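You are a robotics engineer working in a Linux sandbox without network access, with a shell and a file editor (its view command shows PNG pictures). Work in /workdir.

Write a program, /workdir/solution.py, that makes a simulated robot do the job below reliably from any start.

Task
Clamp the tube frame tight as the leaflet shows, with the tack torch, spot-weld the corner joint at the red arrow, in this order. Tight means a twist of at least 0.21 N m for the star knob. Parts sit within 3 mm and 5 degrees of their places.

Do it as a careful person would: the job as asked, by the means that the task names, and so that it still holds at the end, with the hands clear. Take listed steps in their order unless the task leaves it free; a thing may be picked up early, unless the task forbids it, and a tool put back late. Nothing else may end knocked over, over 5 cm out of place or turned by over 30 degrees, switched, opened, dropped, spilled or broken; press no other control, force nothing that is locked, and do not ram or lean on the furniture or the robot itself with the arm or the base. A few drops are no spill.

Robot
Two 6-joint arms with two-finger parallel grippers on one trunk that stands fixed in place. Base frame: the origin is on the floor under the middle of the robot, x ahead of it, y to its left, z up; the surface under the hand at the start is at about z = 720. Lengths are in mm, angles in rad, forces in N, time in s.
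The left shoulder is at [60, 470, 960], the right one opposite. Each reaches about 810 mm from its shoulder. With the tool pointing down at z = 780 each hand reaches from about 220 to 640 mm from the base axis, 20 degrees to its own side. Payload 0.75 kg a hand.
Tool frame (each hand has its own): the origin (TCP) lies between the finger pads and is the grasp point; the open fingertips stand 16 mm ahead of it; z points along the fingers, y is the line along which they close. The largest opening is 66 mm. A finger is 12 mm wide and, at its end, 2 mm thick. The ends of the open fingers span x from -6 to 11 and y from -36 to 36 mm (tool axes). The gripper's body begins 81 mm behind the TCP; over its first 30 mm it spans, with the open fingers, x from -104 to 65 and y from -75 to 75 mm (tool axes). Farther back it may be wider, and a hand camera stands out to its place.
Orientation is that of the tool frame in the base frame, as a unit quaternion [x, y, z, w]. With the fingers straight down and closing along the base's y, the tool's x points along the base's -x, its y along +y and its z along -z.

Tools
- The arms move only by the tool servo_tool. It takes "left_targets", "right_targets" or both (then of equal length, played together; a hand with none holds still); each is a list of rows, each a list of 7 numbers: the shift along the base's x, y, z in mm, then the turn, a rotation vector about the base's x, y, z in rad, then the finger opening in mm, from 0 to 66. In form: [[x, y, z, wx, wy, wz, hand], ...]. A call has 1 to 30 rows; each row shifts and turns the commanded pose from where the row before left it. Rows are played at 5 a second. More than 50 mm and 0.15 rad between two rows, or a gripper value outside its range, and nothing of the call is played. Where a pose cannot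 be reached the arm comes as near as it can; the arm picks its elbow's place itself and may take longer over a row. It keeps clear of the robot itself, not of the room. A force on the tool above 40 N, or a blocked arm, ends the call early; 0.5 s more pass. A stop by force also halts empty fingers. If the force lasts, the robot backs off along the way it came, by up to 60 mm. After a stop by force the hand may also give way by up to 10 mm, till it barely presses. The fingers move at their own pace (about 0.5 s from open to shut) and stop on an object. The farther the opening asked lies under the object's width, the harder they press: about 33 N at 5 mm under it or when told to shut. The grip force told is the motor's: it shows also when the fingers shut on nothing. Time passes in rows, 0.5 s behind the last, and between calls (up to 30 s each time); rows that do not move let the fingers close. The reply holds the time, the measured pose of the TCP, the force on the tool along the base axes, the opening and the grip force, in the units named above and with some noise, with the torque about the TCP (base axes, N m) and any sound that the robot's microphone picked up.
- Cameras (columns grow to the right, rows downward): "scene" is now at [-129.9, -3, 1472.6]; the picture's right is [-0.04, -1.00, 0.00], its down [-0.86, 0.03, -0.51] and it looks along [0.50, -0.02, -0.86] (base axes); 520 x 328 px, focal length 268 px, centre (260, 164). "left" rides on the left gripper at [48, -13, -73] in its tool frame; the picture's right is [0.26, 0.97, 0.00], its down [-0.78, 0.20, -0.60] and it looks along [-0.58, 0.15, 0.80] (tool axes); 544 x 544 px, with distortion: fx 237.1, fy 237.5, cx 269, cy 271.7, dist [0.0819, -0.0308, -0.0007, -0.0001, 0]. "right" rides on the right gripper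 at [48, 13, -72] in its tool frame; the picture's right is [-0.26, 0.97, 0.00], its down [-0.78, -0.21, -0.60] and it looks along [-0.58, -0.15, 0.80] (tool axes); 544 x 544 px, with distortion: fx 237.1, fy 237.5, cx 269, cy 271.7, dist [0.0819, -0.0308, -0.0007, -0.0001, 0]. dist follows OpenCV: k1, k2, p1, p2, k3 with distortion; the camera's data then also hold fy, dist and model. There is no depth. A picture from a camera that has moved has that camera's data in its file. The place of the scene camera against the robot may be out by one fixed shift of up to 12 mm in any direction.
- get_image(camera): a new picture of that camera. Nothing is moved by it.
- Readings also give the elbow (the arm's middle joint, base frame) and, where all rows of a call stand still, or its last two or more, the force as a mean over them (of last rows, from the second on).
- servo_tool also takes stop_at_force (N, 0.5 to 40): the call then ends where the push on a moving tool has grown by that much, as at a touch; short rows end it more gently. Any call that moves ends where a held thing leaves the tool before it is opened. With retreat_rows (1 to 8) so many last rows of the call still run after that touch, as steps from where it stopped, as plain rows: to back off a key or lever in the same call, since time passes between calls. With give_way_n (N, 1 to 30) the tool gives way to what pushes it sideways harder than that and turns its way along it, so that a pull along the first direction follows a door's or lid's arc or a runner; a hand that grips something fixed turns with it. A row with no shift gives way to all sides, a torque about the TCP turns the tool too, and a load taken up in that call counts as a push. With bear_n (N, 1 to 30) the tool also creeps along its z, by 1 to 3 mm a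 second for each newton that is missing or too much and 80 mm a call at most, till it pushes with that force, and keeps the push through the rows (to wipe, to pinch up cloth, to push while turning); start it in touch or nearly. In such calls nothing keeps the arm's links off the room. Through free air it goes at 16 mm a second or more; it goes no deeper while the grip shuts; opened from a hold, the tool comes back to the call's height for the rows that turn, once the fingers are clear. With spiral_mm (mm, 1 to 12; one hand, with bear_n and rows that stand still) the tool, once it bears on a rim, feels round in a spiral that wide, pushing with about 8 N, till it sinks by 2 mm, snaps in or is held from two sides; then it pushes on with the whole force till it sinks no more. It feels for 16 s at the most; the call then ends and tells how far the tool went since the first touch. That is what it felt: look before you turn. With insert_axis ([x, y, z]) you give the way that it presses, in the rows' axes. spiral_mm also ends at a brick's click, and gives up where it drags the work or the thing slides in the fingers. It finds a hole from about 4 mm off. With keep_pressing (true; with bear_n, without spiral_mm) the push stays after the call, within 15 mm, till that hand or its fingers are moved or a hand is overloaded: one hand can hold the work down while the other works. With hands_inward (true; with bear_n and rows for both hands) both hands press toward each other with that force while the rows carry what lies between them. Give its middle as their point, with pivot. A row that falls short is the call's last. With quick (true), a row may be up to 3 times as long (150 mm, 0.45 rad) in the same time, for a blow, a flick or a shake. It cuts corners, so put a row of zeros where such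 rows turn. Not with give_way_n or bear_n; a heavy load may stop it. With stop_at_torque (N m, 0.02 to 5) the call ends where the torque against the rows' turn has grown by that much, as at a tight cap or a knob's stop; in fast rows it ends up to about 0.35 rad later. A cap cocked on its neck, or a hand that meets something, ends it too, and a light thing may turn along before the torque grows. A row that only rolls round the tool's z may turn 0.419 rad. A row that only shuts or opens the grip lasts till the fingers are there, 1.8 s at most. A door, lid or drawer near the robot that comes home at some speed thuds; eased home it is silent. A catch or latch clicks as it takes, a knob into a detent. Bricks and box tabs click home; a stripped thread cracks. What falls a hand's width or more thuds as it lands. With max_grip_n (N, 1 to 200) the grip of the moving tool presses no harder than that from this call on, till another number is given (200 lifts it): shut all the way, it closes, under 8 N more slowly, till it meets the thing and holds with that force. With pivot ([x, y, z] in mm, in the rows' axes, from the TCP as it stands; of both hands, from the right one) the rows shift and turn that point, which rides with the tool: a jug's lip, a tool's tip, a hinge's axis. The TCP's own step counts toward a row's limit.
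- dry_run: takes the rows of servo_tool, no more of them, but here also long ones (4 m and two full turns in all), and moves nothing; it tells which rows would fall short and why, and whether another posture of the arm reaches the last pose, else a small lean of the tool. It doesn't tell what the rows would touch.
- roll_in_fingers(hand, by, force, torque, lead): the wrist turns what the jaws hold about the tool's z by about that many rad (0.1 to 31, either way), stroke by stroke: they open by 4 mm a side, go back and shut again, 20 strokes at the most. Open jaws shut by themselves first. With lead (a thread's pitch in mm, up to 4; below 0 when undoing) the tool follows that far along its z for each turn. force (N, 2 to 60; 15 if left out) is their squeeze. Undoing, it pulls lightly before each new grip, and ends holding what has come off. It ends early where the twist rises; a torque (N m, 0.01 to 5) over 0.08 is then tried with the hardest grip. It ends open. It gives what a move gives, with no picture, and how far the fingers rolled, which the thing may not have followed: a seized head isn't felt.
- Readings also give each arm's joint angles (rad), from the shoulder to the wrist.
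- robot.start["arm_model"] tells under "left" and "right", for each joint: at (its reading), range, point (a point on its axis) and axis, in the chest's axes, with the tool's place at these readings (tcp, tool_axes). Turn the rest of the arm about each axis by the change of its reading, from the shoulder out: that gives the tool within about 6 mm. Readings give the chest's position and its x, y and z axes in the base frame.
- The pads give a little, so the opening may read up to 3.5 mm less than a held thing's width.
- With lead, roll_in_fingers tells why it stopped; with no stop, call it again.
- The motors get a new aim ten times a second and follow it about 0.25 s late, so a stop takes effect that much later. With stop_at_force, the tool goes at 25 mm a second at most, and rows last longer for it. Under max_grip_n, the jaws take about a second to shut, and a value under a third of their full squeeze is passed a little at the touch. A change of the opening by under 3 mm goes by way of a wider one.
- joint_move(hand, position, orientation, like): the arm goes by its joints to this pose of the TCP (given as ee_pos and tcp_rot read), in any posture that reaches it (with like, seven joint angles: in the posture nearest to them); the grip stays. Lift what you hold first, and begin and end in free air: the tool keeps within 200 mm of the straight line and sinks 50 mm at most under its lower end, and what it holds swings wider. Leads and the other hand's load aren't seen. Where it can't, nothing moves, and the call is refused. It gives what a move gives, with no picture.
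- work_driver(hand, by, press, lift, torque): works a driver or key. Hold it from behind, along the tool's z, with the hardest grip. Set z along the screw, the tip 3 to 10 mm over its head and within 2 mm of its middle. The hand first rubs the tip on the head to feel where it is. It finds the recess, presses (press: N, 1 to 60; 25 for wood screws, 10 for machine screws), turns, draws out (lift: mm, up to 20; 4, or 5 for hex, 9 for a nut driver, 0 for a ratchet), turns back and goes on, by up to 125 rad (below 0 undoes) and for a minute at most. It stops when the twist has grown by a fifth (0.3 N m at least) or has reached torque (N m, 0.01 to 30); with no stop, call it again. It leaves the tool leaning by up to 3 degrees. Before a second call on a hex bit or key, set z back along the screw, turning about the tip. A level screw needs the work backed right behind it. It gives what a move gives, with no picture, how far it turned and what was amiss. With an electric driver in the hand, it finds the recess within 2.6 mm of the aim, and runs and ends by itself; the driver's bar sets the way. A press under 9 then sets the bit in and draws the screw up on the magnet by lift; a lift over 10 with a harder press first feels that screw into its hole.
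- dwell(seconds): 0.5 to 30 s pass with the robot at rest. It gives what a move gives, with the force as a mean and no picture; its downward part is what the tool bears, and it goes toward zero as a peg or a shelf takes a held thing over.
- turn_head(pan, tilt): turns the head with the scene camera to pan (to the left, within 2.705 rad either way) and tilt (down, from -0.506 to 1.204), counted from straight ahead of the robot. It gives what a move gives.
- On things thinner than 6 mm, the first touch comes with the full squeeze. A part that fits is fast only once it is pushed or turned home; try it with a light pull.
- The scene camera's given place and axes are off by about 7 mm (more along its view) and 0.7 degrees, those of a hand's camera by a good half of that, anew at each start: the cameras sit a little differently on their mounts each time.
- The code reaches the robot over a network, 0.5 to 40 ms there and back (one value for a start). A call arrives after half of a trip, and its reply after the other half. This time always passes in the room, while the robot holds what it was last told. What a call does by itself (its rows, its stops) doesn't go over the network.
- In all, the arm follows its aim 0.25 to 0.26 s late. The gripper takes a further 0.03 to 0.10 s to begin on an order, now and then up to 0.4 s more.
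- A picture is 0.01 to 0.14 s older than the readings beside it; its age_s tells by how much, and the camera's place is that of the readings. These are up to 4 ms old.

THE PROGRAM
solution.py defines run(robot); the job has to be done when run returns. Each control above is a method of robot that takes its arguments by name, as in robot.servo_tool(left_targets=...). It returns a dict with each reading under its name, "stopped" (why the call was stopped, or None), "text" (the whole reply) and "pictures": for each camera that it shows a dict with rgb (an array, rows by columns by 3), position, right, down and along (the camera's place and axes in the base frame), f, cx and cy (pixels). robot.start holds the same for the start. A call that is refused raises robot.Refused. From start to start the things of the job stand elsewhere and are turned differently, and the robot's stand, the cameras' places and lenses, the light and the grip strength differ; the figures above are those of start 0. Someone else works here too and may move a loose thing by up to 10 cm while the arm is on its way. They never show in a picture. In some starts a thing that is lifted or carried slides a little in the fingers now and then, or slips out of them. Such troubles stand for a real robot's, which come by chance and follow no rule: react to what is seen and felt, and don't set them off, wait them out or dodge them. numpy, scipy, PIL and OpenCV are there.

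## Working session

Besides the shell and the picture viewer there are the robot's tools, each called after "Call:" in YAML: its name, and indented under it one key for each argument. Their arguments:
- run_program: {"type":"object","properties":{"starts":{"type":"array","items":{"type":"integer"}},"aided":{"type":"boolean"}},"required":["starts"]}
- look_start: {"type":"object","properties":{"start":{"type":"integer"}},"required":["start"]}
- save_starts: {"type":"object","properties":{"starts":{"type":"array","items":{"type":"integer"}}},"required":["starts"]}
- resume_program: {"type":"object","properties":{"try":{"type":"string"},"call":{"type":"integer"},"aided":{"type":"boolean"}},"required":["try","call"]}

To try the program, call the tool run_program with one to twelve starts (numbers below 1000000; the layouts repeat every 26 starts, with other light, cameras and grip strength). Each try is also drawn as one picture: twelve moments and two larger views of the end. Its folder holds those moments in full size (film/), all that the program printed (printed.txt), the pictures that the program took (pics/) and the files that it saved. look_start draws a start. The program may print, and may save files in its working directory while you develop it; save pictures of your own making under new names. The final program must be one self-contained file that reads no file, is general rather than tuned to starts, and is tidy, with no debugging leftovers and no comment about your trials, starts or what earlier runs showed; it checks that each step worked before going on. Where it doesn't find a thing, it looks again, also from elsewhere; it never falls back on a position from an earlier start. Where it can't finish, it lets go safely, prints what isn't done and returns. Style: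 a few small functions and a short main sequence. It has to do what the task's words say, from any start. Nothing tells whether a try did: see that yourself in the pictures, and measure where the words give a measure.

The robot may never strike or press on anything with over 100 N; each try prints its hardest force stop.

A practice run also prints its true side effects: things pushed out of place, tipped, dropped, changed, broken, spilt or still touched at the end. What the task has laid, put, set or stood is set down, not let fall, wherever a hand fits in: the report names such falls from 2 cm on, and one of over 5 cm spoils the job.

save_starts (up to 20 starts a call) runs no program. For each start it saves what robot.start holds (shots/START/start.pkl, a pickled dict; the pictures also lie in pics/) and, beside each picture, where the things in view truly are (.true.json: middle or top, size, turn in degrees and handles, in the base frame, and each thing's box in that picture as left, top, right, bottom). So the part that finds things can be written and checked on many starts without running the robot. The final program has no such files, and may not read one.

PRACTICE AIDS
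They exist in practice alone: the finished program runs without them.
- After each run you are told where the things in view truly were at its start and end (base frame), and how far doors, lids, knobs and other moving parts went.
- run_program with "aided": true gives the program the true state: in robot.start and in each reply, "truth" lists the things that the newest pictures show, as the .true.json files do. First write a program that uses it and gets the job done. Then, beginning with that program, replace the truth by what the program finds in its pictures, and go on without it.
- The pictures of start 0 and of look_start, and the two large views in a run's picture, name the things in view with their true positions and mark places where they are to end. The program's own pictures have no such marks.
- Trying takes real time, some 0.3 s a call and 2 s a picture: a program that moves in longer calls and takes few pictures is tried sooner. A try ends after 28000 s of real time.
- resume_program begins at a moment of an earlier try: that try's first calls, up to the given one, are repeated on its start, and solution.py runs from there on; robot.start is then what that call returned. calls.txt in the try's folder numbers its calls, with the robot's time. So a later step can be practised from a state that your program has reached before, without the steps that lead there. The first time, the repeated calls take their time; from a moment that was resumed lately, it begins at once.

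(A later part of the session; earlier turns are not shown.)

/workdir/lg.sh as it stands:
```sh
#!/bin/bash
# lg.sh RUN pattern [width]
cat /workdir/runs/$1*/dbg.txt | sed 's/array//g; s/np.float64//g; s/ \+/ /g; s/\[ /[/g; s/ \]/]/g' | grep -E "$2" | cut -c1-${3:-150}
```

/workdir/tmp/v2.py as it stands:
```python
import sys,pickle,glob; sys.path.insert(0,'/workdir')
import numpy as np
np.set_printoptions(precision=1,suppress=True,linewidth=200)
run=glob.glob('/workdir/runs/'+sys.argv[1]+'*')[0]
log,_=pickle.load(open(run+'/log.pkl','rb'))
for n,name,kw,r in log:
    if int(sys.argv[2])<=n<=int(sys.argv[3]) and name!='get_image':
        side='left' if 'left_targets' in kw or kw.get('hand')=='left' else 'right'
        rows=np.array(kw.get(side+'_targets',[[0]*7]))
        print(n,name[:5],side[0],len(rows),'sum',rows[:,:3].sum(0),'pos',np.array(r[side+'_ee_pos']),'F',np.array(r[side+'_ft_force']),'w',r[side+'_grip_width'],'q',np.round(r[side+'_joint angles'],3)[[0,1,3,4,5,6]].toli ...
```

```bash
cd /workdir && cat src/e_plan.py src/f_cell.py
```

```text
# ---------------------------------------------------------------- planning

STUD_TOP = 40.0
STUDS = [span(-4, 4, y - 4, y + 4, 0, STUD_TOP) for y in (-100, 100)]
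PLATE = span(-135, 135, -190, 190, TABLE, 0)
JIG = [PLATE] + [span(*block, 0, BLOCK_TOP) for block in BLOCKS]
GROUND = [span(-195, 530, -615, 615, -60, TABLE - 5), PLATE, span(-113.5, 113.5, -173.5, 173.5, TABLE, 3)]
SURROUNDINGS = [span(272, 500, 50, 490, TABLE, 400), span(335, 600, -620, -290, TABLE, 400),
                span(520, 700, -900, 900, TABLE, 900)]
BUTTON_BOX = [span(-42, 22, -38, 34, -45, -3), span(-18, 12, -14, 14, -3, 7)]
TRUNK = [span(-300, 195, -620, 620, 0, 835), span(-60, 165, 365, 575, 0, 1000), span(-60, 165, -575, -365, 0, 1000)]
STAND = [span(-73, 71, -32, 32, -103, -96), *(span(x - 6, x + 6, -28, 28, -103, -3) for x in (-50, 50))]
GRIP_DEPTH = {"clamp bar": 8.0, "star knob": 15.0}
RESTS = ([(-58, y, np.pi / 2) for y in (0, -50, 50, -100, 100)] + [(x, 0, 0) for x in (-28, 0, 28)]
         + [(-165, y, np.pi / 2) for y in (0, -80, 80)])
FINGER_GAP, HOVER, STROKE, REGRASP_COST = 4.0, 28.0, np.pi / 3, 7.0


def clearance(points, boxes):
    """The least distance between the points and the boxes."""
    low, high = points.min(0), points.max(0)
    near = [box for box in boxes
            if (abs(box[0][:3, 3] - (low + high) / 2) < (high - low) / 2 + abs(box[0][:3, :3]) @ box[1] + 30).all()]
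    return min([30.0] + [distance_to(box, points).min() for box in near])


def grasps(part):
    """Ways to hold a part by its top: (cost, the tool's pose in the part's frame). The hand leans along it."""
    length, _, top = part.half
    offsets = {160: (0, 25, 50, 70, 90, 110), 79.5: (0, 20, 40, 55), 39.5: (0, 12, 24), 16: (0,)}[length]
    for offset in sorted({*offsets, *(-o for o in offsets)}):
        for lean in (-36, -28, -20, -10, 0, 12, 24, 33, 40, 47):
            depth = GRIP_DEPTH.get(part.kind, 11.0) - 6 * abs(np.sin(lean * DEG))
            grasp = shift(offset, 0, top - depth) @ ry(-lean * DEG) @ DOWN @ inv(FINGERTIP)
            mark = apply(inv(grasp), [-106 if part.kind == "clamp bar" else -length, 0, top])
            unseen = mark[0] - 48 > 0.2 * (mark[2] + 72) and part.kind != "long tube"
            grazing = part.kind == "star knob" and lean > 24
            yield (offset / 45) ** 2 * (1 + length / 160) + ((lean + 5) / 24) ** 2 + unseen + 8 * grazing, grasp


def equal_poses(part, pose):
    """The poses that the part's symmetry makes the same."""
    count = 24 if part.kind == "star knob" else 2
    return [(0.0, pose @ rz(2 * np.pi * k / count)) for k in range(count)]


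def skewed_poses(part, pose):
    """Also poses a little off, into which the shutting fingers turn the part."""
    poses = equal_poses(part, pose)
    if part.kind == "star knob":
        return poses
    yaws = (0, -15, 15, -30, 30) if part.half[0] < 100 else (0,)
    return [(cost + (roll / 6) ** 2 + (yaw / 9) ** 2, p @ rz(yaw * DEG) @ rx(roll * DEG))
            for cost, p in poses for roll in (0, -9, 9, -18, 18) for yaw in yaws]


def opening_for(part, grasp):
    """The opening with which the fingers pass a part, from the tool's pose in the part's frame."""
    if part.kind == "star knob":
        return 2 * (part.half[1] + FINGER_GAP)
    along, _, up = abs(grasp[:3, 1])
    return 2 * (part.half[1] + FINGER_GAP) + 45 * along + 22 * up


class Stop:
    """How a hand takes or leaves a part: the tool's pose there and the shift by which it comes and goes."""

    def __init__(self, cost, tool, away, opening):
        self.cost, self.tool, self.away, self.opening = cost, tool, away, opening


def best_stop(arm, part, grasp, poses, at, boxes, sweep=(0,)):
    """The best stop for this grasp at one of the poses of a part that lies `at`; None if there is none.
    `sweep` gives the turns about the vertical that the hand must be able to make there."""
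    best = Stop(np.inf, None, None, None)
    for cost, pose in sorted(poses, key=lambda item: item[0]):
        tool = pose @ grasp
        if cost > best.cost or norm(wrist_of(tool) - arm.root) > REACH:
            continue
        tools = [pose @ rz(angle) @ grasp for angle in sweep]
        spare = min(arm.spare_reach(shift(z=z) @ t) for t in tools for z in (0, HOVER))
        cost += 6 * np.exp(-spare / 8) + 0.15 * abs(arm.joints_for(tool)[5])
        if spare < 0 or cost > best.cost or np.ptp([arm.joints_for(t)[5] for t in tools]) > 3.5:
            continue
        opening = opening_for(part, inv(at) @ tool)
        hand = hand_points(opening)
        room = min(clearance(apply(t, hand), boxes) for t in tools)
        load = apply(at, part.points[part.points[:, 2] > 9]) if part.kind == "star knob" else np.zeros((0, 3))
        for extra, away in enumerate((np.array([0, 0, HOVER]), -2 * HOVER * tool[:3, 2] * [1, 1, 0.35])):
            swept = np.concatenate([np.r_[apply(tool, hand), load] + u * away for u in (0.4, 0.7, 1.0, 1.6)])
            free = min(room, clearance(swept, boxes)) if room > 0 else -1
            total = cost + extra + 12 * np.exp(-free / 2.5)
            if free > 0 and total < best.cost and arm.spare_reach(shift(*away) @ tool) >= 0:
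                best = Stop(total, tool, away, opening)
            if free >= min(room, 8):
                break
    return best if best.cost < np.inf else None


def rests_for(part, supports, others):
    """The poses in which the part would lie steady and free, to be taken anew."""
    for place in RESTS:
        rested = lay(part.kind, *place, supports)
        bottom, spread = rested.pose[2, 3] - part.half[2], grid(*[np.linspace(-1, 1, 21)] * 2, [0])
        borne = spread[heights_under(apply(rested.pose, spread * part.half), supports) > bottom - 1, :2]
        around = apply(rested.pose, spread * (part.half + 6))
        if (min(*borne.max(0), *-borne.min(0)) > 0.35 and heights_under(around, supports).max() < bottom + 1
                and clearance(around, others) > 4 and norm(rested.pose[:2, 3] - part.pose[:2, 3]) > 20):
            yield rested.pose


def shoves(arms, part, supports, boxes):
    """The free places to which shut fingers can push a part: the part there, an arm, and its four poses on the way."""
    hand, level = hand_points(0), part.half[2] - GRIP_DEPTH.get(part.kind, 11.0)
    for share, face in itertools.product((1, 2), (0, 2, 1, 3)):
        heading, behind_it = part.pose @ rz(face * np.pi / 2), part.half[face % 2] + 15
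        way = heading[:3, 0] * share * (10 + behind_it / 2)
        moved = lay(part.kind, *(part.pose[:3, 3] + way)[:2], yaw_of(part.pose), supports)
        passed = np.concatenate([apply(part.pose, part.points * 0.7) + u * way for u in (0.5, 1)])
        if moved.pose[2, 3] > part.pose[2, 3] + 1 or clearance(passed, boxes) < 0:
            continue
        for lean, yaw, arm in itertools.product((0, 20, -20, 40), range(4), arms):
            start = heading @ shift(-behind_it, 0, level) @ rz(yaw * np.pi / 2) @ ry(-lean * DEG) @ DOWN @ inv(FINGERTIP)
            end = shift(*way + 9 * heading[:3, 0]) @ start
            tools = [shift(z=HOVER) @ start, start, end, shift(z=HOVER) @ shift(*-3 * heading[:3, 0]) @ end]
            swept = np.concatenate([apply(tool, hand) for tool in (*tools, *line(start, end, 20))])
            if min(map(arm.spare_reach, tools)) > 0 and clearance(swept, boxes) > 1:
                yield moved, (arm, tools)
                break


class Leg:
    """One carry: an arm takes the part with a grasp and leaves it at a pose."""

    def __init__(self, arm, grasp, take, leave, cost):
        self.arm, self.grasp, self.take, self.leave, self.cost = arm, grasp, take, leave, cost


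def plan_leg(arms, part, goal, rests, boxes):
    """The first carry on the cheapest way to the goal: straight there, or to one of the rests,
    where the part can be taken anew. Gives it and whether it ends at the goal; None if there is no way."""
    sweep = (0, -STROKE / 2, STROKE / 2) if part.kind == "star knob" else (0,)
    ways = []
    for arm, (cost, grasp) in itertools.product(arms, grasps(part)):
        take = best_stop(arm, part, grasp, skewed_poses(part, part.pose), part.pose, boxes)
        leave = best_stop(arm, part, grasp, equal_poses(part, goal), goal, boxes, sweep)
        ways.append((arm, grasp, cost, take, leave))
    plans = [(Leg(arm, grasp, take, leave, 2 * cost + take.cost + leave.cost), True)
             for arm, grasp, cost, take, leave in ways if take and leave]
    for rest in rests:
        if any(leg.cost < REGRASP_COST + 4 for leg, _ in plans):
            break
        first, second = [], []
        for arm, grasp, cost, take, leave in ways:
            stop = best_stop(arm, part, grasp, equal_poses(part, rest), rest, boxes) if take or leave else None
            if stop and take:
                first.append(Leg(arm, grasp, take, stop, cost + take.cost + stop.cost))
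            if stop and leave:
                second.append(2 * cost + stop.cost + leave.cost)
        if first and second:
            leg = min(first, key=lambda leg: leg.cost)
            leg.cost += min(second) + REGRASP_COST
            plans.append((leg, False))
    return min(plans, key=lambda plan: plan[0].cost, default=None)


# ---------------------------------------------------------------- the work cell

SCENE_ERROR = np.array([10, 10, 10, 0.012, 0.012, 0.012])
UNCALIBRATED = np.array([15, 15, 15, 0.06, 0.06, 0.06])
CALIBRATED = np.array([1.5, 1.5, 1.5, 0.005, 0.005, 0.005])
ASKEW, SLIDE, FAR_SLIDE, PULLED_BY_LEAD = np.array([(1, 1, 0.3, 0.002, 0.01, 0.01), (1, 0.03, 0.7, 0.001, 0.03, 0.0007),
                                                    (3, 0.3, 3, 0.002, 0.15, 0.003), (0, 0.5, 0, 0.01, 0, 0.04)])
JIG_VIEWS = ((-170, 0, 200, 0, 0), (-110, 70, 110, -25, -10), (-110, -70, 110, 25, -10), (-60, 0, 80, 0, 20),
             (-40, -50, 90, 70, 15), (0, 0, 120, 130, 25), (20, 0, 90, 160, 25), (-130, 0, 75, 0, 0),
             (-40, 50, 90, -70, 15), (0, 0, 120, -130, 25))
SPOTS = list(np.array([(-90, -340), (-90, -500), (80, -310), (100, -520), (220, -400), (200, -220), (-165, -170),
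                       (-165, 0), (0, -110), (0, 90), (180, -50), (-110, 270), (100, 270), (-110, 450), (100, 450)]))


class Cell:
    """The bench as the robot knows it."""

    def __init__(self, robot):
        self.robot, self.parts, self.gone = robot, [], []
        self.arms = self.left, self.right = [Arm(robot, side) for side in ("left", "right")]
        self.fixed, self.fixtures, self.joint, self.base = [], STUDS, None, np.eye(4)

    def covers(self, without=None):
        """What can hide other things from a camera."""
        return self.fixtures + [box for part in self.parts if part is not without for box in part.boxes]

    def obstacles(self, without=None):
        return self.fixed + self.covers(without)

    def other(self, arm):
        return self.right if arm is self.left else self.left

    def in_way_of(self, arm):
        return self.obstacles(arm.load) + carried(self.other(arm).pose, HAND_BOXES)

    def supports(self):
        return JIG + [part.box for part in self.parts if part.placed]

    def scene_picture(self):
        pic = Picture(self.robot.get_image(camera="scene")["pictures"]["scene"])
        pic.pose = self.base @ pic.read
        return pic

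    def find_station(self):
        """Finds the jig, its arrow, the torch and START with the head's camera."""
        for arm in self.arms:
            arm.jump(arm.rest_pose())
            arm.parked = True
        self.base = shift(z=TABLE - BENCH_HEIGHT)
        for pan, tilt in ((None, None), (0, 1.0), (-0.3, 0.9), (0.3, 0.9)):
            if pan is not None:
                self.robot.turn_head(pan=pan, tilt=tilt)
            pic = self.scene_picture()
            if match_blocks(pic, SCENE_ERROR) and track_jig(pic, SCENE_ERROR, reaches=(3, 2, 1.5)) is not None:
                self.joint, torch, button = find_joint(pic), find_torch(pic), find_button(pic)
                if self.joint is not None and torch and button:
                    break
        else:
            raise Failed("the jig with its arrow, the torch and START are not all to be seen")
        self.base, self.parts = pic.pose @ inv(pic.read), [torch]
        for arm in self.arms:
            arm.base = arm.fitted_base = arm.rough_base = self.base
        self.fixed = GROUND + SURROUNDINGS + carried(self.base, TRUNK)
        self.fixtures = STUDS + carried(torch.pose, STAND) + carried(button.pose, BUTTON_BOX)

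    def calibrate(self, arm):
        self.make_room(arm)
        for view in JIG_VIEWS:
            self.travel(arm, arm.view_of((0, 0), *view))
            pic = arm.picture()
            if arm.views or match_blocks(pic, UNCALIBRATED):
                spread = track_jig(pic, UNCALIBRATED)
                log("calib", arm.side, getattr(pic, "info", None), (pic.pose - arm.pose @ arm.mount)[:3, 3])  #DBG
                if spread is not None:
                    arm.calibrate(pic, spread)
        log("calibrated", arm.offsets * 1000, untwist(inv(arm.read_mount) @ arm.mount) * [1, 1, 1, 1000, 1000, 1000])  #DBG
        if len(arm.views) < 6:
            raise Failed(f"the {arm.side} camera does not see the jig well enough")

    def look(self, arm):
        """A picture from the hand. Where it shows the jig, it corrects the arm's pose."""
        base, arm.base = arm.base, arm.fitted_base
        pic = arm.picture()
        if track_jig(pic, CALIBRATED, self.covers(), (6, 3, 1.5)) is None:
            pic.pose = base @ inv(arm.base) @ pic.pose
        arm.base = pic.pose @ inv(arm.pose @ arm.mount) @ arm.base
        arm.place_load()
        self.robot.note(kind="look", side=arm.side, cam=pic.pose, tool=arm.pose, width=arm.width, mount=arm.mount, parts=[(p.kind, p.pose) for p in self.parts], load=self.parts.index(arm.load) if arm.load in self.parts else None, info=getattr(pic, "info", None))  #DBG
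        return pic

    def route(self, arm, goal, width):
        """Rows of joint values that lead to a pose over whatever is in the way, no higher than needed."""
        boxes, points = self.in_way_of(arm), hand_points(width)[::2]
        if arm.load:
            points = np.r_[points, apply(arm.hold, arm.load.points)]
        start, ways = arm.pose_at(arm.target), []
        wanted = min(18, *(clearance(apply(pose, points), boxes) - 2 for pose in (start, goal)))
        for height in np.arange(min(start[2, 3], goal[2, 3], 290), 300, 15):
            joints = arm.way_over(start, goal, height)
            ways.append((min(clearance(apply(arm.pose_at(q), points), boxes) for q in joints), joints))
            if ways[-1][0] >= wanted:
                return joints
        log("tight travel", max(way[0] for way in ways), wanted)  #DBG
        return max(ways, key=lambda way: way[0] // 2)[1]

    def travel(self, arm, goal, grip=None):
        """Moves to a pose; where the arm is stopped, it rises and sets out anew."""
        arm.grip = arm.grip if grip is None else grip
        for _ in range(3):
            if not arm.aim_known:
                arm.go(shift(z=40) @ arm.pose)
                arm.jump(arm.pose)
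            if arm.play(self.route(arm, goal, max(arm.width, arm.grip))):
                return
        raise Failed(f"the {arm.side} arm is blocked")

    def park(self, arm):
        if not arm.parked:
            arm.base = arm.fitted_base
            self.travel(arm, arm.rest_pose(), OPEN)
            arm.parked = True

    def make_room(self, arm):
        self.park(self.other(arm))

    def survey(self):
        """Checks that the loose parts lie where they did, and seeks the others: first where they got lost,
        then with the head's camera, then all over the bench."""
        self.let_go()
        pic = self.scene_picture()
        lost = [part for part in self.parts if part.lost]
        self.gone += lost
        self.parts = [part for part in self.parts if not part.lost]
        self.parts = [part for part in self.parts if part.kind not in BARS or not part.on_table
                      or fit_lying([pic], part, self.covers(part)) > 0.6]
        places = [part.pose[:2, 3] for part in lost]
        self.seek(places)
        self.gather([pic], 1.8, self.gone)
        if self.missing("tack torch"):
            self.parts += filter(None, [find_torch(pic)])
        self.seek(sorted(SPOTS, key=lambda spot: min([norm(spot - place) for place in places] or [0])))
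        log("survey", [(p.kind[:3], *map(round, p.pose[:3, 3]), round(yaw_of(p.pose) / DEG)) for p in self.parts if not p.placed])  #DBG

    def gather(self, pics, least, refuted=()):
        """Adds the missing tubes, or the bar, as far as the pictures show them that clearly."""
        for kind in filter(self.missing, BARS):
            supports = JIG + [part.box for part in self.parts if part.kind in BARS]
            for part in find_bars(pics, kind, self.covers(), supports):
                known = any(overlap(part, other) for other in self.parts)
                void = any(norm(part.pose[:3, 3] - other.pose[:3, 3]) < 8 for other in refuted)
                log("found", len(pics), kind, part.pose[:3, 3], round(part.score, 2), known, void, self.robot.truth(part)) if self.gone else 0  #DBG
                if part.score > least and self.missing(kind) and not known and not void:
                    self.parts.append(part)

    def view(self, spot, aside=0):
        """A hand's picture of a spot on the bench."""
        arm = self.right if spot[1] < 100 else self.left
        self.make_room(arm)
        poses = [arm.view_of(spot, ahead, aside, 135, -aside / 3, 0) for ahead in range(-45, -300, -40)]
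        self.travel(arm, next(pose for pose in [*poses, arm.rest_pose()] if self.free(arm, pose)), OPEN)
        return self.look(arm)

    def free(self, arm, pose, margin=8):
        return arm.spare_reach(pose) >= 0 and clearance(apply(pose, hand_points(OPEN)), self.in_way_of(arm)) > margin

    def seek(self, spots):
        """Looks at the spots in turn till all parts are known, and more closely at what may be a knob."""
        spots, doubtful = list(spots), []
        while spots and self.right.views and any(map(self.missing, (*BARS, "star knob"))):
            spot = spots.pop(0)
            pics = [self.view(spot, aside) for aside in ((-50, 50) if any(map(self.missing, BARS)) else (0,))]
            self.gather(pics, 1.0)
            for knob in find_knobs(pics[-1], (*spot, TABLE + 20), 220, self.supports()):
                at = knob.pose[:2, 3]
                if any(norm(at - part.pose[:2, 3]) < 28 for part in self.parts if part.kind == "star knob"):
                    continue
                log("knob?", spot, at, knob.score, self.robot.truth(knob))  #DBG
                if knob.score > 14 and self.missing("star knob"):
                    self.parts.append(knob)
                elif self.missing("star knob") and all(norm(at - other) > 28 for other in doubtful):
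                    doubtful.append(at)
                    spots.insert(0, at)

    def missing(self, kind):
        return COUNTS[kind] - sum(part.kind == kind for part in self.parts)

    def views(self, arm, stop, count):
        """Pictures of what lies at a stop, from above it; two are taken from both sides."""
        axis, pics = (stop.tool @ arm.mount)[:3, 2], []
        for aside in (0,) if count == 1 else (-35, 35, -70, 70, 0):
            for back in (-60 * axis + [0, 0, 45], -30 * axis + [0, 0, 60], [0, 0, 80], [0, 0, 30] + stop.away):
                pose = shift(*back) @ stop.tool @ shift(y=aside)
                if len(pics) < count and self.free(arm, pose):
                    self.travel(arm, pose, OPEN)
                    pics.append(self.look(arm))
                    break
        if not pics:
            self.travel(arm, shift(*stop.away) @ stop.tool, stop.opening)
        return pics or [self.look(arm)]

    def refind(self, pics, part, rough=True):
        """Measures a lying part anew, whose place is known roughly or nearly. Gives how it was moved."""
        before, fits = part.pose, []
        for along in (0, -12, 12) if rough else (0,):
            part.pose = before @ shift(x=along)
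            bounds = (8, 10, "all" if part.on_table else "clear") if rough else (1.2, 4, "none")
            fits.append((fit_lying(pics, part, self.covers(part), *bounds) - abs(along) / 200, part.pose))
        score, part.pose = max(fits, key=lambda fit: fit[0])
        log("refind", part.kind, np.array([f[0] for f in fits]), getattr(part, "info", None), untwist(inv(before) @ part.pose) * [1, 1, 1, 57, 57, 57], self.robot.truth(part))  #DBG
        if score < (0.5 if part.on_table else 0.4):
            part.pose, part.lost = before, True
            raise Again(f"the {part.kind} is not where it was")
        return part.pose @ inv(before)

    def watch(self, arm):
        """Measures how the held part sits in the fingers. At first it may sit askew, later it may slide."""
        pic, part, fresh = self.look(arm), arm.load, arm.first_hold is None
        before = arm.pose @ (arm.hold if fresh else arm.first_hold)
        usual = np.maximum(ASKEW if fresh else SLIDE, (part.kind == "tack torch") * PULLED_BY_LEAD)
        for sigma, reaches in ((usual, (7, 3, 1.5)), (np.maximum(usual, FAR_SLIDE), (30, 14, 6, 3, 1.5))):
            part.pose = before
            score = fit_box([pic], part, sigma, reaches, self.covers(part), "clear")
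            log("watch", round(float(score), 2), getattr(part, "info", None), untwist(inv(before) @ part.pose) * [1, 1, 1, 57, 57, 57], self.robot.truth(part))  #DBG
            if score >= 0.5:
                arm.hold = inv(arm.pose) @ part.pose
                arm.first_hold = arm.hold if fresh or sigma is not usual else arm.first_hold
                break
        arm.place_load()

    def take(self, leg, part):
        """Picks a part up, after checking from close by that it still lies there."""
        arm, stop = leg.arm, leg.take
        self.make_room(arm)
        tool = self.refind(self.views(arm, stop, 1 if part.on_table else 2), part) @ stop.tool
        self.travel(arm, shift(*stop.away) @ tool, stop.opening)
        tool = self.refind([self.look(arm)], part, rough=False) @ tool
        arm.settle(shift(*0.8 * stop.away) @ tool, (4, 1.5, 4))
        if not arm.settle(tool, (3, 1.5, 2)):
            arm.go(shift(*stop.away) @ tool)
            raise Again(f"the fingers did not get down to the {part.kind}")
        lying = inv(arm.pose) @ part.pose
        arm.set_grip(0, 1)
        log("gripped", arm.width, untwist(inv(tool) @ arm.pose)[:3], arm.reply[arm.side + "_gripper_force"])  #DBG
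        if not -6.5 < arm.width - 2 * part.half[1] < 9:
            part.lost = True
            arm.set_grip(stop.opening, 1)
            arm.go(shift(*stop.away) @ tool)
            raise Again(f"the fingers missed the {part.kind}")
        arm.load, arm.hold, arm.first_hold = part, inv(leg.grasp), None
        arm.hold[[0, 2], 3] = lying[[0, 2], 3]
        arm.way_back = arm.base, Leg(arm, leg.grasp, None, Stop(0, tool, stop.away, stop.opening), 0)
        arm.go(shift(*stop.away) @ tool, pace=8)
        self.watch(arm)

    def steer(self, arm, pose, tolerance, limit=10.0):
        """Lowers the held part to a pose, again and again till its ends are within the tolerances along its axes."""
        for attempt in range(8):
            arm.go(shift(z=7) @ pose @ inv(arm.hold), pose @ inv(arm.hold))
            if not attempt:
                self.watch(arm)
            error = abs(arm.load.off(pose))
            log("steer", arm.load.off(pose).ravel())  #DBG
            if (error < np.array(tolerance) * (1 + attempt / 8)).all():
                return
            if attempt > 2 and error.max() > limit:
                raise Again(f"the {arm.load.kind} does not get to its place as it is held")

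    def release(self, arm, stop):
        arm.relax()
        part, arm.load = arm.load, None
        arm.set_grip(stop.opening, 1)
        arm.go(shift(*stop.away) @ arm.pose, pace=8)
        return part

    def set_down(self, leg):
        """Lays the held part on a rest."""
        arm, pose = leg.arm, leg.leave.tool @ inv(leg.grasp)
        self.travel(arm, shift(*leg.leave.away) @ pose @ inv(arm.hold))
        self.steer(arm, shift(z=leg.leave.away[2] / 2) @ pose, (3, 2, 5), np.inf)
        arm.go(shift(z=-4) @ pose @ inv(arm.hold), pace=4, free=False)
        self.release(arm, leg.leave).pose = pose

    def put_back(self, arm):
        """Lays the held part where it was taken from."""
        arm.base, leg = arm.way_back
        self.set_down(leg)

    def rests(self, part):
        others = [other.box for other in self.parts if other is not part and not other.placed]
        return rests_for(part, self.supports(), STUDS + others)

    def choose(self, kind, goal):
        """A loose part of this kind, its next carry, and whether that ends at the goal."""
        for arm in self.arms:
            arm.base = arm.fitted_base
        loose, plans = [part for part in self.parts if part.kind == kind and not part.placed], []
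        loose.sort(key=lambda part: norm(part.pose[:2, 3] - goal[:2, 3]) - 40 * part.pose[2, 3])
        for part in loose:
            plan = plan_leg(self.arms, part, goal, self.rests(part), self.obstacles(part))
            plans += [(part, *plan)] if plan else []
            if not part.on_table and not plan:
                self.shove(part, goal)
            if plan and (plan[0].cost < 20 or not part.on_table):
                return plans[-1]
        if plans:
            return min(plans, key=lambda plan: plan[1].cost)
        for part in loose:
            self.shove(part, goal)
        raise Again(f"no {kind} is within reach")

    def shove(self, part, goal):
        """Pushes a part that the fingers cannot get at to where they can, if there is a way."""
        boxes = self.obstacles(part)
        for moved, (arm, tools) in shoves(self.arms, part, self.supports(), boxes):
            if plan_leg(self.arms, moved, goal, self.rests(moved), boxes):
                log("SHOVE", part.kind, part.pose[:3, 3], moved.pose[:3, 3], arm.side, tools[1][:3, 2])  #DBG
                self.make_room(arm)
                self.travel(arm, tools[0], 0)
                self.look(arm)
                if arm.settle(tools[1], (2, 2, 2)):
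                    arm.go(tools[2], pace=4, free=False)
                arm.go(tools[3] @ inv(tools[2]) @ arm.pose)
                part.pose, part.lost = moved.pose, True
                raise Again(f"the {part.kind} had to be pushed clear")

    def lay_flat(self, leg, part):
        """Lays a tube that is held across its corners on a rest, where it falls on a face."""
        stops = [best_stop(leg.arm, part, leg.grasp, equal_poses(part, rest), rest, self.obstacles(part))
                 for rest in self.rests(part)]
        leg.leave = min(filter(None, stops), key=lambda stop: stop.cost, default=leg.leave)
        self.set_down(leg)

    def bring(self, kind, goal, fit):
        """Sees to it that a part of this kind is at the goal, where `fit` puts it in. Gives the part."""
        for part in self.parts:
            if part.placed and norm(part.pose[:3, 3] - goal[:3, 3]) < 12:
                return part
        for _ in range(4):
            part, leg, last = self.choose(kind, goal)
            log("LEG", kind, goal[:2, 3], "from", part.pose[:3, 3].round(), leg.arm.side, "s", (leg.grasp @ FINGERTIP)[0, 3].round(), "lean", (np.arcsin(leg.grasp[0, 2]) / DEG).round(), "cost", np.array([leg.cost, leg.take.cost, leg.leave.cost]), last or (leg.leave.tool @ inv(leg.grasp))[:3, 3])  #DBG
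            self.take(leg, part)
            if not last:
                self.set_down(leg)
            elif leg.arm.width > 2 * part.half[1] + 2.5:
                self.lay_flat(leg, part)
            else:
                fit(self, leg)
                part.pose, part.placed = goal, True
                return part
        raise Again(f"the {kind} does not get to its place")

    def let_go(self):
        """Puts back what a hand holds, and takes both hands out of the way."""
        for arm in self.arms:
            if arm.load:
                self.make_room(arm)
                self.put_back(arm)
        for arm in self.arms:
            self.park(arm)

    def persist(self, step, *details):
        """Does a step. After a trouble it looks over the bench and begins the step anew."""
        for attempt in range(10):
            try:
                if attempt:
                    self.survey()
                return step(self, *details)
            except Again as trouble:
                print(f"Looking again: {trouble}.")
                log("AGAIN", trouble)  #DBG
        raise Failed("too many troubles")
```

```bash
cd /workdir && cat src/g_fit.py src/h_knob.py src/i_torch.py src/z_main.py
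```

```text
# ---------------------------------------------------------------- fitting the tubes

def tipped(seat, part, end, along, height, slope):
    """The part's pose with one end that far along and above its seat, and the other end `slope` mm higher."""
    corner = shift(end * part.half[0], 0, -part.half[2])
    return seat @ shift(end * along, 0, height) @ corner @ ry(end * slope / (2 * part.half[0])) @ inv(corner)


def lower(cell, arm, seat, rim, tolerance, tries):
    """Aligns the held part just above what stands `rim` mm over its seat and lowers it past that.
    Where it lands on top, it is lifted and tried again, later also a little aside. Gives whether it got past."""
    for attempt in range(tries):
        aim = seat @ shift(*circle(7)[3 * attempt % 7] * max(attempt - 3, 0) / 6)
        cell.steer(arm, shift(z=rim + 5) @ aim, tolerance)
        arm.go(shift(z=rim - 9) @ aim @ inv(arm.hold), pace=3, free=False)
        log("lowered", arm.load.off(seat).ravel())  #DBG
        if arm.load.off(seat)[:, 2].mean() < rim - 3.5:
            return True
    return False


def work_in(arm, seat, wiggle):
    """Where the held part rests on an edge, wiggles it by these shifts till it drops; then pushes it lightly home."""
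    for aside in wiggle:
        log("wiggle", arm.load.off(seat).ravel())  #DBG
        if arm.load.off(seat)[:, 2].mean() < 3:
            break
        arm.go(seat @ shift(*aside, -1) @ inv(arm.hold), pace=2, free=False)
    for arm.push in (2, 5, 8):
        arm.go(seat @ inv(arm.hold), pace=3, free=False)
        log("press", arm.load.off(seat).ravel())  #DBG
        if arm.load.off(seat)[:, 2].mean() < 1.2:
            break
    arm.push = 0


def insert_tube(cell, leg):
    """Dips one end between the neighbours, slides it up to one of them, and lowers the other end."""
    arm, seat = leg.arm, leg.leave.tool @ inv(leg.grasp)
    tube = arm.load
    rim = BLOCK_TOP if tube.kind == "long tube" else 20.0
    end = max((-1, 1), key=lambda end: min(arm.spare_reach(tipped(seat, tube, end, 0, rim, 10) @ leg.grasp), 25))
    for _ in range(4):
        cell.travel(arm, shift(z=rim + 20) @ seat @ shift(x=18) @ inv(arm.hold))
        cell.watch(arm)
        cell.steer(arm, tipped(seat, tube, end, -5, rim + 8, 10), (2.5, 1.5, 4.0))
        steps = ((-5, rim - 8, 10), (3, rim - 8, 10), (2, rim - 9, 0), (0, -1, 0))
        arm.go(*(tipped(seat, tube, end, *step) @ inv(arm.hold) for step in steps), pace=3, free=False)
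        back = -np.sign(tube.off(seat)[:, 1].mean())
        work_in(arm, seat, [(0, back * aside) for aside in (3, 6, -3, -6, 8)])
        cell.watch(arm)
        log("in?", tube.off(seat).ravel())  #DBG
        if tube.off(seat)[:, 2].mean() < 3.5 and tube.off(seat)[:, 2].max() < 6.5:
            break
        arm.go(shift(z=rim + 10) @ seat @ inv(arm.hold), pace=5)
    check_seat(cell, leg, seat)


def check_seat(cell, leg, seat):
    """Lets go of the part, and looks whether it is in its seat."""
    part = cell.release(leg.arm, leg.leave)
    pics, guess = cell.views(leg.arm, leg.leave, 2), part.pose
    sigma = np.array([0.01, 1.5, 3, 1e-5, 3 / part.half[0], 1.5 / part.half[0]])
    for part.pose, reaches in ((seat, (6, 3, 1.5)), (guess, (16, 7, 3, 1.5))):
        score = fit_box(pics, part, sigma, reaches, cell.covers(part), "none")
        log("check", round(float(score), 2), getattr(part, "info", None), part.off(seat).ravel(), cell.robot.truth(part))  #DBG
        if score > 0.55:
            break
    part.lost = score < 0.4
    if part.lost or abs(part.off(seat)[:, 1]).max() > 2.2 or part.off(seat)[:, 2].max() > 3:
        raise Again(f"the {part.kind} is not in its seat")


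def insert_bar(cell, leg):
    """Lowers the bar's holes over both studs, and wiggles it where it catches on them."""
    arm, seat = leg.arm, leg.leave.tool @ inv(leg.grasp)
    rim = STUD_TOP - 20
    cell.travel(arm, shift(z=rim + 15) @ seat @ inv(arm.hold))
    cell.watch(arm)
    for _ in range(3):
        lower(cell, arm, seat, rim, (1.2, 1.2, 3), 12)
        cell.watch(arm)
        if (arm.load.off(seat)[:, 2] < rim - 2).all():
            break
    else:
        raise Again("the bar does not go over the studs")
    work_in(arm, seat, [(0, 0), *6 * circle(7)[3 * np.arange(11) % 7]])
    check_seat(cell, leg, seat)


# ---------------------------------------------------------------- the knobs

KNOB_STARTED, KNOB_HOME, KNOB_WIDTH, PITCH = 47.0, 40.0, 30.7, 1.25
SNUG, TIGHT, LEAST_SHARE, WRIST_FRICTION = 0.12, 0.35, 0.8, 0.08


def swing(arm, seat, grasp, start, end, hop=0.0):
    """Turns the hand about the stud; with open fingers it hops, so as to come down on its place."""
    shares = np.linspace(0, 1, int(abs(end - start) / 0.13) + 2)[1:]
    poses = [shift(z=hop) @ seat @ rz(start + u * (end - start)) @ grasp for u in shares]
    poses += [seat @ rz(end) @ grasp] if hop else []
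    return arm.play([arm.joints_for(pose) for pose in poses], free=hop > 0)


def start_knob(cell, leg):
    """Sets the knob on its stud and gives it a first turn. A light pull tells whether the thread has taken."""
    arm, seat = leg.arm, leg.leave.tool @ inv(leg.grasp)
    cell.travel(arm, shift(z=20) @ seat @ rz(STROKE / 2) @ inv(arm.hold))
    for attempt in range(16):
        aim = seat @ shift(*circle(7)[3 * attempt % 7] * np.clip(attempt - 1, 0, 9) / 4)
        cell.steer(arm, shift(z=8) @ aim @ rz(STROKE / 2), (1, 1, 3))
        arm.go(shift(z=-2) @ aim @ rz(STROKE / 2) @ inv(arm.hold), pace=3, free=False)
        log("set on", untwist(inv(seat) @ arm.load.pose)[:3], cell.robot.truth(arm.load))  #DBG
        swing(arm, shift(z=-2) @ aim, inv(arm.hold), STROKE / 2, -STROKE / 2)
        down = arm.pose
        arm.go(shift(z=10) @ down, pace=4, free=False)
        log("pulled", (arm.pose - down)[:3, 3], cell.robot.truth(arm.load))  #DBG
        if arm.pose[2, 3] - down[2, 3] < 4.5:
            cell.release(arm, leg.leave)
            return
        swing(arm, shift(z=10) @ aim, inv(arm.hold), -STROKE / 2, STROKE / 2)
    raise Failed("the knob does not take on its stud")


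def best_turn(cell, knob, haste):
    """The arm, grasp and stop for turning a knob on its stud, and half of their stroke.
    In haste a wide stroke counts, otherwise an upright hand, which holds best."""
    ways = []
    for arm, (_, grasp), half in itertools.product(cell.arms, grasps(knob), np.array([30, 45, 60, 75]) * DEG):
        arm.base = arm.fitted_base
        sweep = np.linspace(-half, half, 5)
        stop = best_stop(arm, knob, grasp, equal_poses(knob, knob.pose), knob.pose, cell.obstacles(knob), sweep)
        cost = 8 * grasp[0, 2] ** 2 + 3 / half if haste else 25 * grasp[0, 2] ** 2 + half
        ways += [(cost + stop.cost, arm, grasp, stop, half)] if stop else []
    if not ways:
        raise Failed("the knob is out of reach")
    return min(ways, key=lambda way: way[0])[1:]


def regrip(arm, seat, grasp, start, end):
    """Opens, turns the hand back and takes the knob anew. Gives whether it is in the fingers."""
    arm.set_grip(46, 1)
    for _ in range(4):
        if not swing(arm, seat, grasp, start, end, hop=6):
            break
        start, off = end, apply(inv(seat @ rz(end)), (arm.pose @ inv(grasp))[:3, 3])
        if (abs(off) < (2.5, 3, 2.5)).all():
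            arm.set_grip(0, 1)
            log("regrip", arm.width, off)  #DBG
            return abs(arm.width - KNOB_WIDTH) < 2.5
    return False


def turn_knob(cell, knob, twist):
    """Turns a knob down in steps till the wrist feels this twist against it; where the fingers slip first, a bit less."""
    arm, grasp, stop, half = best_turn(cell, knob, twist < TIGHT)
    seat, step = stop.tool @ inv(grasp), (15 if twist < TIGHT else 5) * DEG
    log("TURN", arm.side, "lean", np.arcsin(grasp[0, 2]) / DEG, "half", half / DEG)  #DBG
    cell.make_room(arm)
    cell.refind(cell.views(arm, stop, 1), knob, rough=False)
    knob.pose = seat
    cell.travel(arm, shift(*stop.away) @ stop.tool, 46)
    cell.look(arm)
    arm.settle(shift(z=12) @ seat @ rz(half) @ grasp, (2, 2, 4))
    angle, gripped_at, reached = half, None, False
    for count in range(int(16 * np.pi / step)):
        if gripped_at is None or angle < -half + step / 2:
            start, angle = angle, half if angle < -half + 2.5 * step else angle
            if not regrip(arm, seat, grasp, start, angle):
                break
            gripped_at = (arm.pose @ inv(grasp))[:2, 3]
        start, angle = angle, -half if seat[2, 3] > KNOB_HOME + 0.9 and twist < TIGHT else angle - step
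        if not swing(arm, seat, grasp, start, angle):
            break
        seat[2, 3] = max(seat[2, 3] - PITCH * (start - angle) / (2 * np.pi), KNOB_HOME)
        felt, drift = (-arm.twist - WRIST_FRICTION) / abs(grasp[2, 2]), norm((arm.pose @ inv(grasp))[:2, 3] - gripped_at)
        log("   twist", round(felt, 2), arm.width, round(drift, 1), cell.robot.yaw(knob))  #DBG
        reached = felt > twist * max(1 - count / 100, LEAST_SHARE)
        if reached:
            break
        if drift > 4.5 or arm.width < KNOB_WIDTH - 1.6:
            gripped_at = None
    arm.set_grip(46, 1)
    arm.go(shift(*stop.away) @ arm.pose, pace=8)
    if not reached:
        raise Again("the knob is not tight yet")
    return felt


def clamp(cell, seat):
    """Sees to it that a knob sits on this stud and is tight."""
    knob = cell.bring("star knob", seat, start_knob)
    turn_knob(cell, knob, SNUG)
    print(f"The knob is tight at {turn_knob(cell, knob, TIGHT):.2f} N m.")


# ---------------------------------------------------------------- the weld

TORCH_GRASP = shift(5, 0, -12) @ DOWN @ inv(FINGERTIP)
TORCH_TILT = ry(-20 * DEG) @ rx(10 * DEG)
STAND_OFF, SLACK_YAW = 12.0, 30 * DEG
TRIGGER_PUSH, UNDER = np.r_[8, np.linspace(15, 35, 14), 35, 35, 0], 10.0
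MOUTH, TRIGGER = NOZZLE @ shift(x=-23), shift(-20, 4, -26)


def aimed(cell, yaw):
    """The torch's pose with its nozzle at the stand-off from the joint."""
    return flat(*cell.joint, yaw) @ TORCH_TILT @ shift(*-apply(MOUTH, (-STAND_OFF, 0, 0)))


def plan_tack(cell):
    """The least yaw of the torch at which the left fingertips reach under its trigger, and their pose on the torch."""
    pokes = [TRIGGER @ rz(slant * DEG) @ rx(90 * DEG) @ rz(np.pi) @ inv(FINGERTIP) for slant in range(-35, 11, 5)]
    for yaw in np.arange(26, 66) * DEG:
        spares = [min(cell.left.spare_reach(shift(z=-z) @ aimed(cell, yaw) @ poke @ shift(z=depth), SWIVEL)
                      for z, depth in ((0, 0), (UNDER, 7), (UNDER, -45))) for poke in pokes]
        if max(spares) > 0:
            return yaw, pokes[np.argmax(spares)]
    raise Failed("the trigger is not within reach")


def seen_off(pics, part, sigma, boxes=(), ends="all"):
    """The shift that takes a part to where the pictures show it."""
    seen = Part(part.kind, part.pose)
    score = fit_box(pics, seen, np.r_[sigma, [1e-5] * 3], (16, 7, 3, 1.5), boxes, ends)
    log("seen", part.kind, round(float(score), 2), getattr(seen, "info", None), (seen.pose - part.pose)[:3, 3])  #DBG
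    if score < 0.35:
        raise Again(f"the {part.kind} is not to be seen")
    return (seen.pose - part.pose)[:3, 3]


def nozzle_offset(cell):
    """By how much the nozzle lies off where the right arm takes it to be.
    The left hand sees it from two sides, and measures it against the tube under it."""
    left, pics = cell.left, []
    for asides in (range(-60, 91, 30), range(90, -61, -30)):
        poses = (left.view_of(cell.joint[:2], ahead, aside, 75, -aside / 4, 30)
                 for aside in asides for ahead in range(-60, -220, -20))
        pose = next((pose for pose in poses if pose[2, 3] < 100 and cell.free(left, pose, 25)), None)
        if pose is None:
            raise Failed("there is no room to look at the nozzle")
        cell.travel(left, pose, OPEN)
        pics.append(cell.look(left))
    cell.watch(cell.right)
    tube = min(cell.parts, key=lambda part: norm(part.pose[:3, 3] - cell.joint * [0, 1, 0.5]))
    level = seen_off(pics, tube, (0.1, 0.3, 2), cell.covers(tube), "none")
    return seen_off(pics, Part("nozzle", cell.right.load.pose @ NOZZLE), (4, 4, 4)) - level


def has_bead(pic, joint):
    """Whether a shiny bead shows on the joint; bare tubes look the same all along their seam."""
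    patch = sample(pic.grey, pic.project(grid(range(-9, 10), range(-5, 6), [-0.5]) + joint)).reshape(19, -1)
    log("bead", np.std(patch - np.median(patch, 1, keepdims=True)) / patch.mean())  #DBG
    return np.std(patch - np.median(patch, 1, keepdims=True)) > 0.06 * patch.mean()


def hold_still(cell, arm, pose):
    """Brings the torch's mouth to where it lies in this pose, and keeps it there."""
    for attempt in range(10):
        arm.go(shift(z=7) @ pose @ inv(arm.hold), pose @ inv(arm.hold))
        arm.relax()
        cell.watch(arm)
        miss = ((arm.load.pose - pose) @ MOUTH)[:3, 3]
        log("aim", miss)  #DBG
        if (abs(miss) < np.array([1.5, 1.5, 0.7]) * (1 + attempt / 9)).all():
            return True
    return False


def pull_trigger(arm, touch):
    """Pushes the trigger up for three seconds, slowly harder so that the torch stays put, and lets go."""
    rows = arm.rows_along(arm.straight([touch], 4))
    for arm.push in -TRIGGER_PUSH:
        rows += arm.rows_to(arm.target)
    arm.send(rows + arm.rows_along(arm.straight([shift(z=-UNDER) @ touch], 8)))
    log("off", len(rows), (arm.pose - touch)[:3, 3], arm.robot.torch())  #DBG


def fire(cell):
    """Aims the held torch at the joint and pulls its trigger with the left hand."""
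    left, right = cell.arms
    yaw, poke = plan_tack(cell)
    log("TACK", yaw / DEG)  #DBG
    above = shift(z=30) @ aimed(cell, min(yaw, SLACK_YAW))
    cell.travel(right, above @ inv(right.hold))
    cell.steer(right, shift(z=12) @ aimed(cell, yaw), (2.5, 2.5, 2.5))
    goal = shift(*-nozzle_offset(cell)) @ aimed(cell, yaw)
    touch = goal @ poke
    left.set_grip(0, 1)
    cell.travel(left, shift(z=-UNDER) @ touch @ shift(z=-45))
    cell.watch(right)
    touch = shift(*seen_off([cell.look(left)], right.load, (3, 2, 3))) @ touch
    if left.settle(shift(z=-UNDER) @ touch, (2.5, 2.5, 2.5)) and hold_still(cell, right, goal):
        pull_trigger(left, touch)
    left.go(shift(z=-UNDER) @ touch @ shift(z=-45), touch @ shift(z=-90))
    right.go(above @ inv(right.hold))
    cell.park(left)


def weld(cell):
    """Takes the torch, tacks the joint, puts the torch back in its stand and looks for the bead."""
    if cell.missing("tack torch"):
        raise Again("the tack torch is not in its stand")
    torch = next(part for part in cell.parts if part.kind == "tack torch")
    cell.right.base = cell.right.fitted_base
    stop = Stop(0, torch.pose @ TORCH_GRASP, np.array([0, 0, 45.0]), 50)
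    cell.take(Leg(cell.right, TORCH_GRASP, stop, None, 0), torch)
    fire(cell)
    cell.put_back(cell.right)
    if not has_bead(cell.view(cell.joint[:2]), cell.joint):
        raise Again("no bead shows on the joint")


# ---------------------------------------------------------------- the job

TUBE_SEATS = ([("long tube", flat(x, 0, 10, np.pi / 2)) for x in (-90, 90)]
              + [("cross tube", flat(0, y, 10)) for y in (-150, 150, -50, 50)]
              + [("short tube", flat(x, y, 10, np.pi / 2)) for y in (100, -100, 0) for x in (35, -35)])


def set_up(cell):
    cell.find_station()
    cell.survey()
    for arm in cell.arms:
        cell.calibrate(arm)
    cell.survey()


def lay_tubes(cell):
    for kind, seat in TUBE_SEATS:
        cell.persist(Cell.bring, kind, seat, insert_tube)
        cell.robot.checkpoint(cell)  #DBG


def lay_bar(cell):
    cell.persist(Cell.bring, "clamp bar", flat(0, 0, 25, np.pi / 2), insert_bar)
    cell.robot.checkpoint(cell)  #DBG


def tighten_knobs(cell):
    for y in (100, -100):
        cell.persist(clamp, flat(0, y, KNOB_STARTED))
        cell.robot.checkpoint(cell)  #DBG


def tack_joint(cell):
    cell.persist(weld)


def job(cell):
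    steps = [set_up, lay_tubes, lay_bar, tighten_knobs, tack_joint]
    try:
        while steps:
            steps[0](cell)
            steps.pop(0)
    except (Failed, cell.robot.Refused) as trouble:
        print(f"Stopped, as {trouble}. Not done:", ", ".join(step.__name__.replace("_", " ") for step in steps))
        import traceback; log(traceback.format_exc())  #DBG
    try:
        cell.let_go()
    except (Failed, cell.robot.Refused) as trouble:
        print(f"The hands are not clear, as {trouble}.")


def run(robot):
    import sys; sys.path.insert(0, "/workdir"); import dbg; return dbg.run(robot, globals())  #DBG
    job(Cell(robot))
```

```bash
cd /workdir && ./lg.sh 052_start53 '.' 220 | sed -n 1,400p | grep -n -B12 -A25 -m1 '^\[24[3-9]' | head -80; python3 tmp/v2.py 052_start53 243 261
```

```text
112-[231 366s] wiggle [1.85 -1.94 6.38 1.84 -3.49 7.17]
113-[233 369s] press [0.43 -1.63 6.36 0.43 -2.24 6.66]
114-[234 370s] press [0.42 -1.58 6.37 0.41 -2.46 6.66]
115-[235 370s] press [0.5 -1.55 6.28 0.5 -2.38 6.57]
116-[236 370s] watch 0.32 (57, 18, 0, 0) [-0.09 0. 0.8 -0. -1.44 0.] T-err [-5.62 -0.26 -2.43] yaw 0.6 tilt 7/2.3
117-[236 370s] watch 0.84 (60, 55, 0, 0) [-0.34 0.12 1.95 0. -9.53 -0.08] T-err [-5.8 -0.13 -1.27] yaw 0.6 tilt 7/5.8
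118-[236 370s] in? [-1.37 -0.61 0.7 -2.19 -1.81 16.86]
119-[239 374s] watch 0.0 (60, 53, 16, 0) [-0. 0. 0.1 -0. -0.35 -0.] T-err [-6.17 0.15 -0.6] yaw 0.9 tilt 2/0.3
120-[239 374s] watch 0.92 (60, 55, 16, 14) [2.51 -0.42 2.19 0.01 -1.77 -0.32] T-err [-3.66 -0.28 1.48] yaw 0.6 tilt 2/1.6
121-[241 376s] watch 0.93 (60, 56, 16, 14) [0.03 -0. -0.01 0. -0.01 -0.02] T-err [-3.45 -0.73 0.81] yaw 0.2 tilt 4/3.3
122-[241 376s] steer [-1.03 0.1 -4.74 -1.03 0.53 -5.49]
123-[242 378s] steer [-1.91 1.23 -3.03 -1.91 1.43 -3.8]
124:[243 383s] wiggle [-1.76 -6.17 8.74 -1.76 -6.31 8.8]
125-[244 384s] wiggle [-2.27 -1.21 6.35 -2.27 -0.86 6.84]
126-[245 385s] wiggle [-2.16 -0.83 5.6 -2.17 -0.22 6.44]
127-[246 386s] wiggle [-0.21 -10.41 18.53 -0.22 -11.45 20.19]
128-[247 387s] wiggle [4.93 -16.49 36.42 4.87 -16.36 40.62]
129-[249 391s] press [1.19 -1.72 7.25 1.19 -1.07 8.]
130-[250 391s] press [1.36 -1.92 6.92 1.35 -1.26 8.]
131-[251 392s] press [1.17 -1.73 7.17 1.17 -1.35 7.91]
132-[252 392s] watch 0.84 (60, 55, 0, 0) [-0.27 0.01 1.36 -0. -5.92 0.01] T-err [-4.26 -0.78 -0.79] yaw 0.3 tilt 7/6.3
133-[252 392s] in? [2.31 -1.24 0.59 1.36 -0.51 17.95]
134-[255 396s] watch 0.61 (60, 55, 16, 7) [2.19 0.01 1.31 -0. -5.4 0.01] T-err [-1.96 -0.99 -1.23] yaw -0.2 tilt 1/0.9
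135-[257 398s] watch 0.61 (60, 56, 16, 7) [2.2 0.01 1.32 -0. -5.46 0.01] T-err [-1.12 -0.56 -1.01] yaw 0.3 tilt 6/4.5
136-[257 398s] steer [3.32 -2.14 6.71 3.3 -1.32 8.95]
137-[258 400s] steer [2.24 -3.87 13.39 2.23 -3.57 15.07]
138-[259 401s] steer [-0.26 -0.15 3.23 -0.26 -0.39 3.31]
139-[260 406s] wiggle [4.39 -8.13 38.48 4.29 -8.3 44.03]
140-[261 407s] wiggle [5.68 -7.55 37.7 5.59 -7.4 43.24]
141-[262 408s] wiggle [4.81 -1.39 26.67 4.78 -1.41 29.95]
142-[263 410s] wiggle [1.56 -4.38 28.93 1.53 -3.81 32.24]
143-[264 411s] wiggle [0.37 -4.97 30.02 0.34 -4.4 33.34]
144-[266 414s] press [2.08 -2.57 28.08 2.05 -2.6 31.06]
145-[267 415s] press [1.23 -2.76 27.79 1.2 -2.8 30.46]
146-[268 416s] press [-0.88 1.03 17.47 -0.89 0.84 18.86]
147-[269 416s] watch 0.84 (59, 52, 0, 0) [-0.18 0.01 1.09 -0. -4.68 0.] T-err [-3.46 -0.25 -0.13] yaw -0.2 tilt 2/1.5
148-[269 416s] in? [-3.51 1.73 18.33 -3.52 1.24 17.42]
149-[272 420s] watch 0.61 (60, 55, 16, 7) [1.82 0.01 1.2 -0. -4.49 0.01] T-err [-1.77 -0.92 -0.88] yaw 0.8 tilt 2/0.1
243 servo l 21 sum [  1.2  -3.1 -26.2] pos [384.7 -74.6 769.2] F [  2.2 -11.1  11.8] w 19.0 q [1.094, 1.227, 0.489, -0.206, 1.262, 1.136] 
244 servo l 3 sum [ 2.7 -1.1 25.3] pos [384.  -69.6 766.9] F [ 11.3 -26.6  -5.2] w 19.0 q [1.093, 1.189, 0.571, -0.213, 1.218, 1.147] 
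245 servo l 2 sum [-0.   3.  -0.3] pos [384.  -69.  766.3] F [  9.5 -24.7  -6.1] w 19.0 q [1.093, 1.175, 0.604, -0.213, 1.196, 1.154] 
246 servo l 6 sum [-2.9 -9.2 -6.1] pos [386.  -78.7 779.7] F [ 3.2 -9.   1.4] w 19.0 q [1.096, 1.227, 0.454, -0.206, 1.279, 1.129] 
247 servo l 2 sum [ 1.2 -5.4 15.5] pos [390.9 -83.8 798.7] F [ 2.9 -4.8  1.8] w 19.0 q [1.094, 1.222, 0.403, -0.209, 1.306, 1.129] 
248 servo l 8 sum [ 1.6 16.6 -9.6] pos [386.  -67.8 772.9] F [ 12.5 -27.3  -3.8] w 19.0 q [1.089, 1.148, 0.634, -0.215, 1.18, 1.155] 
249 servo l 4 sum [ -5.9  -3.  -26.1] pos [387.5 -70.  767.9] F [-12.3  22.    6.2] w 19.0 q [1.089, 1.208, 0.531, -0.213, 1.243, 1.141] 
250 servo l 1 sum [-0.7  0.6 -1.3] pos [387.6 -70.2 767.7] F [  8.9 -18.2   9.2] w 19.0 q [1.089, 1.208, 0.532, -0.213, 1.239, 1.141] 
251 servo l 1 sum [-0.7  0.4 -0.8] pos [387.5 -70.2 767.8] F [-9.5 21.   6.3] w 19.0 q [1.089, 1.216, 0.513, -0.215, 1.255, 1.138] 
253 servo l 9 sum [ 6.1  1.2 63.9] pos [388.3 -66.7 807.9] F [  7.4 -14.6  -1.8] w 19.0 q [1.058, 1.213, 0.372, -0.115, 1.421, 1.066] 
254 servo l 5 sum [12.  10.7 -0.5] pos [398.5 -52.7 797. ] F [  8.3 -13.9  -5.7] w 19.0 q [1.03, 1.206, 0.421, -0.106, 1.408, 1.037] 
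256 servo l 5 sum [-12.6 -13.3 -26.7] pos [392.1 -70.8 800.4] F [ 2.1 -3.8  3. ] w 19.0 q [1.077, 1.22, 0.394, -0.183, 1.368, 1.101] 
258 servo l 5 sum [-1.6  0.3 -0.6] pos [390.9 -72.2 806.8] F [-6.2 10.3  5.1] w 19.0 q [1.077, 1.216, 0.379, -0.176, 1.382, 1.094] 
259 servo l 5 sum [ 0.1  0.4 -0.2] pos [389.2 -68.9 795.8] F [-11.2  19.5   2.2] w 19.0 q [1.077, 1.218, 0.408, -0.176, 1.37, 1.096] 
260 servo l 21 sum [ 2.  -3.9  0.9] pos [390.2 -75.6 801.7] F [-7.4 13.   2.7] w 19.0 q [1.065, 1.216, 0.393, -0.124, 1.354, 1.079] 
261 servo l 2 sum [1.3 0.7 0. ] pos [391.4 -74.7 800.9] F [ 1.  -3.4  3.2] w 19.0 q [1.063, 1.216, 0.393, -0.124, 1.353, 1.079] 
```

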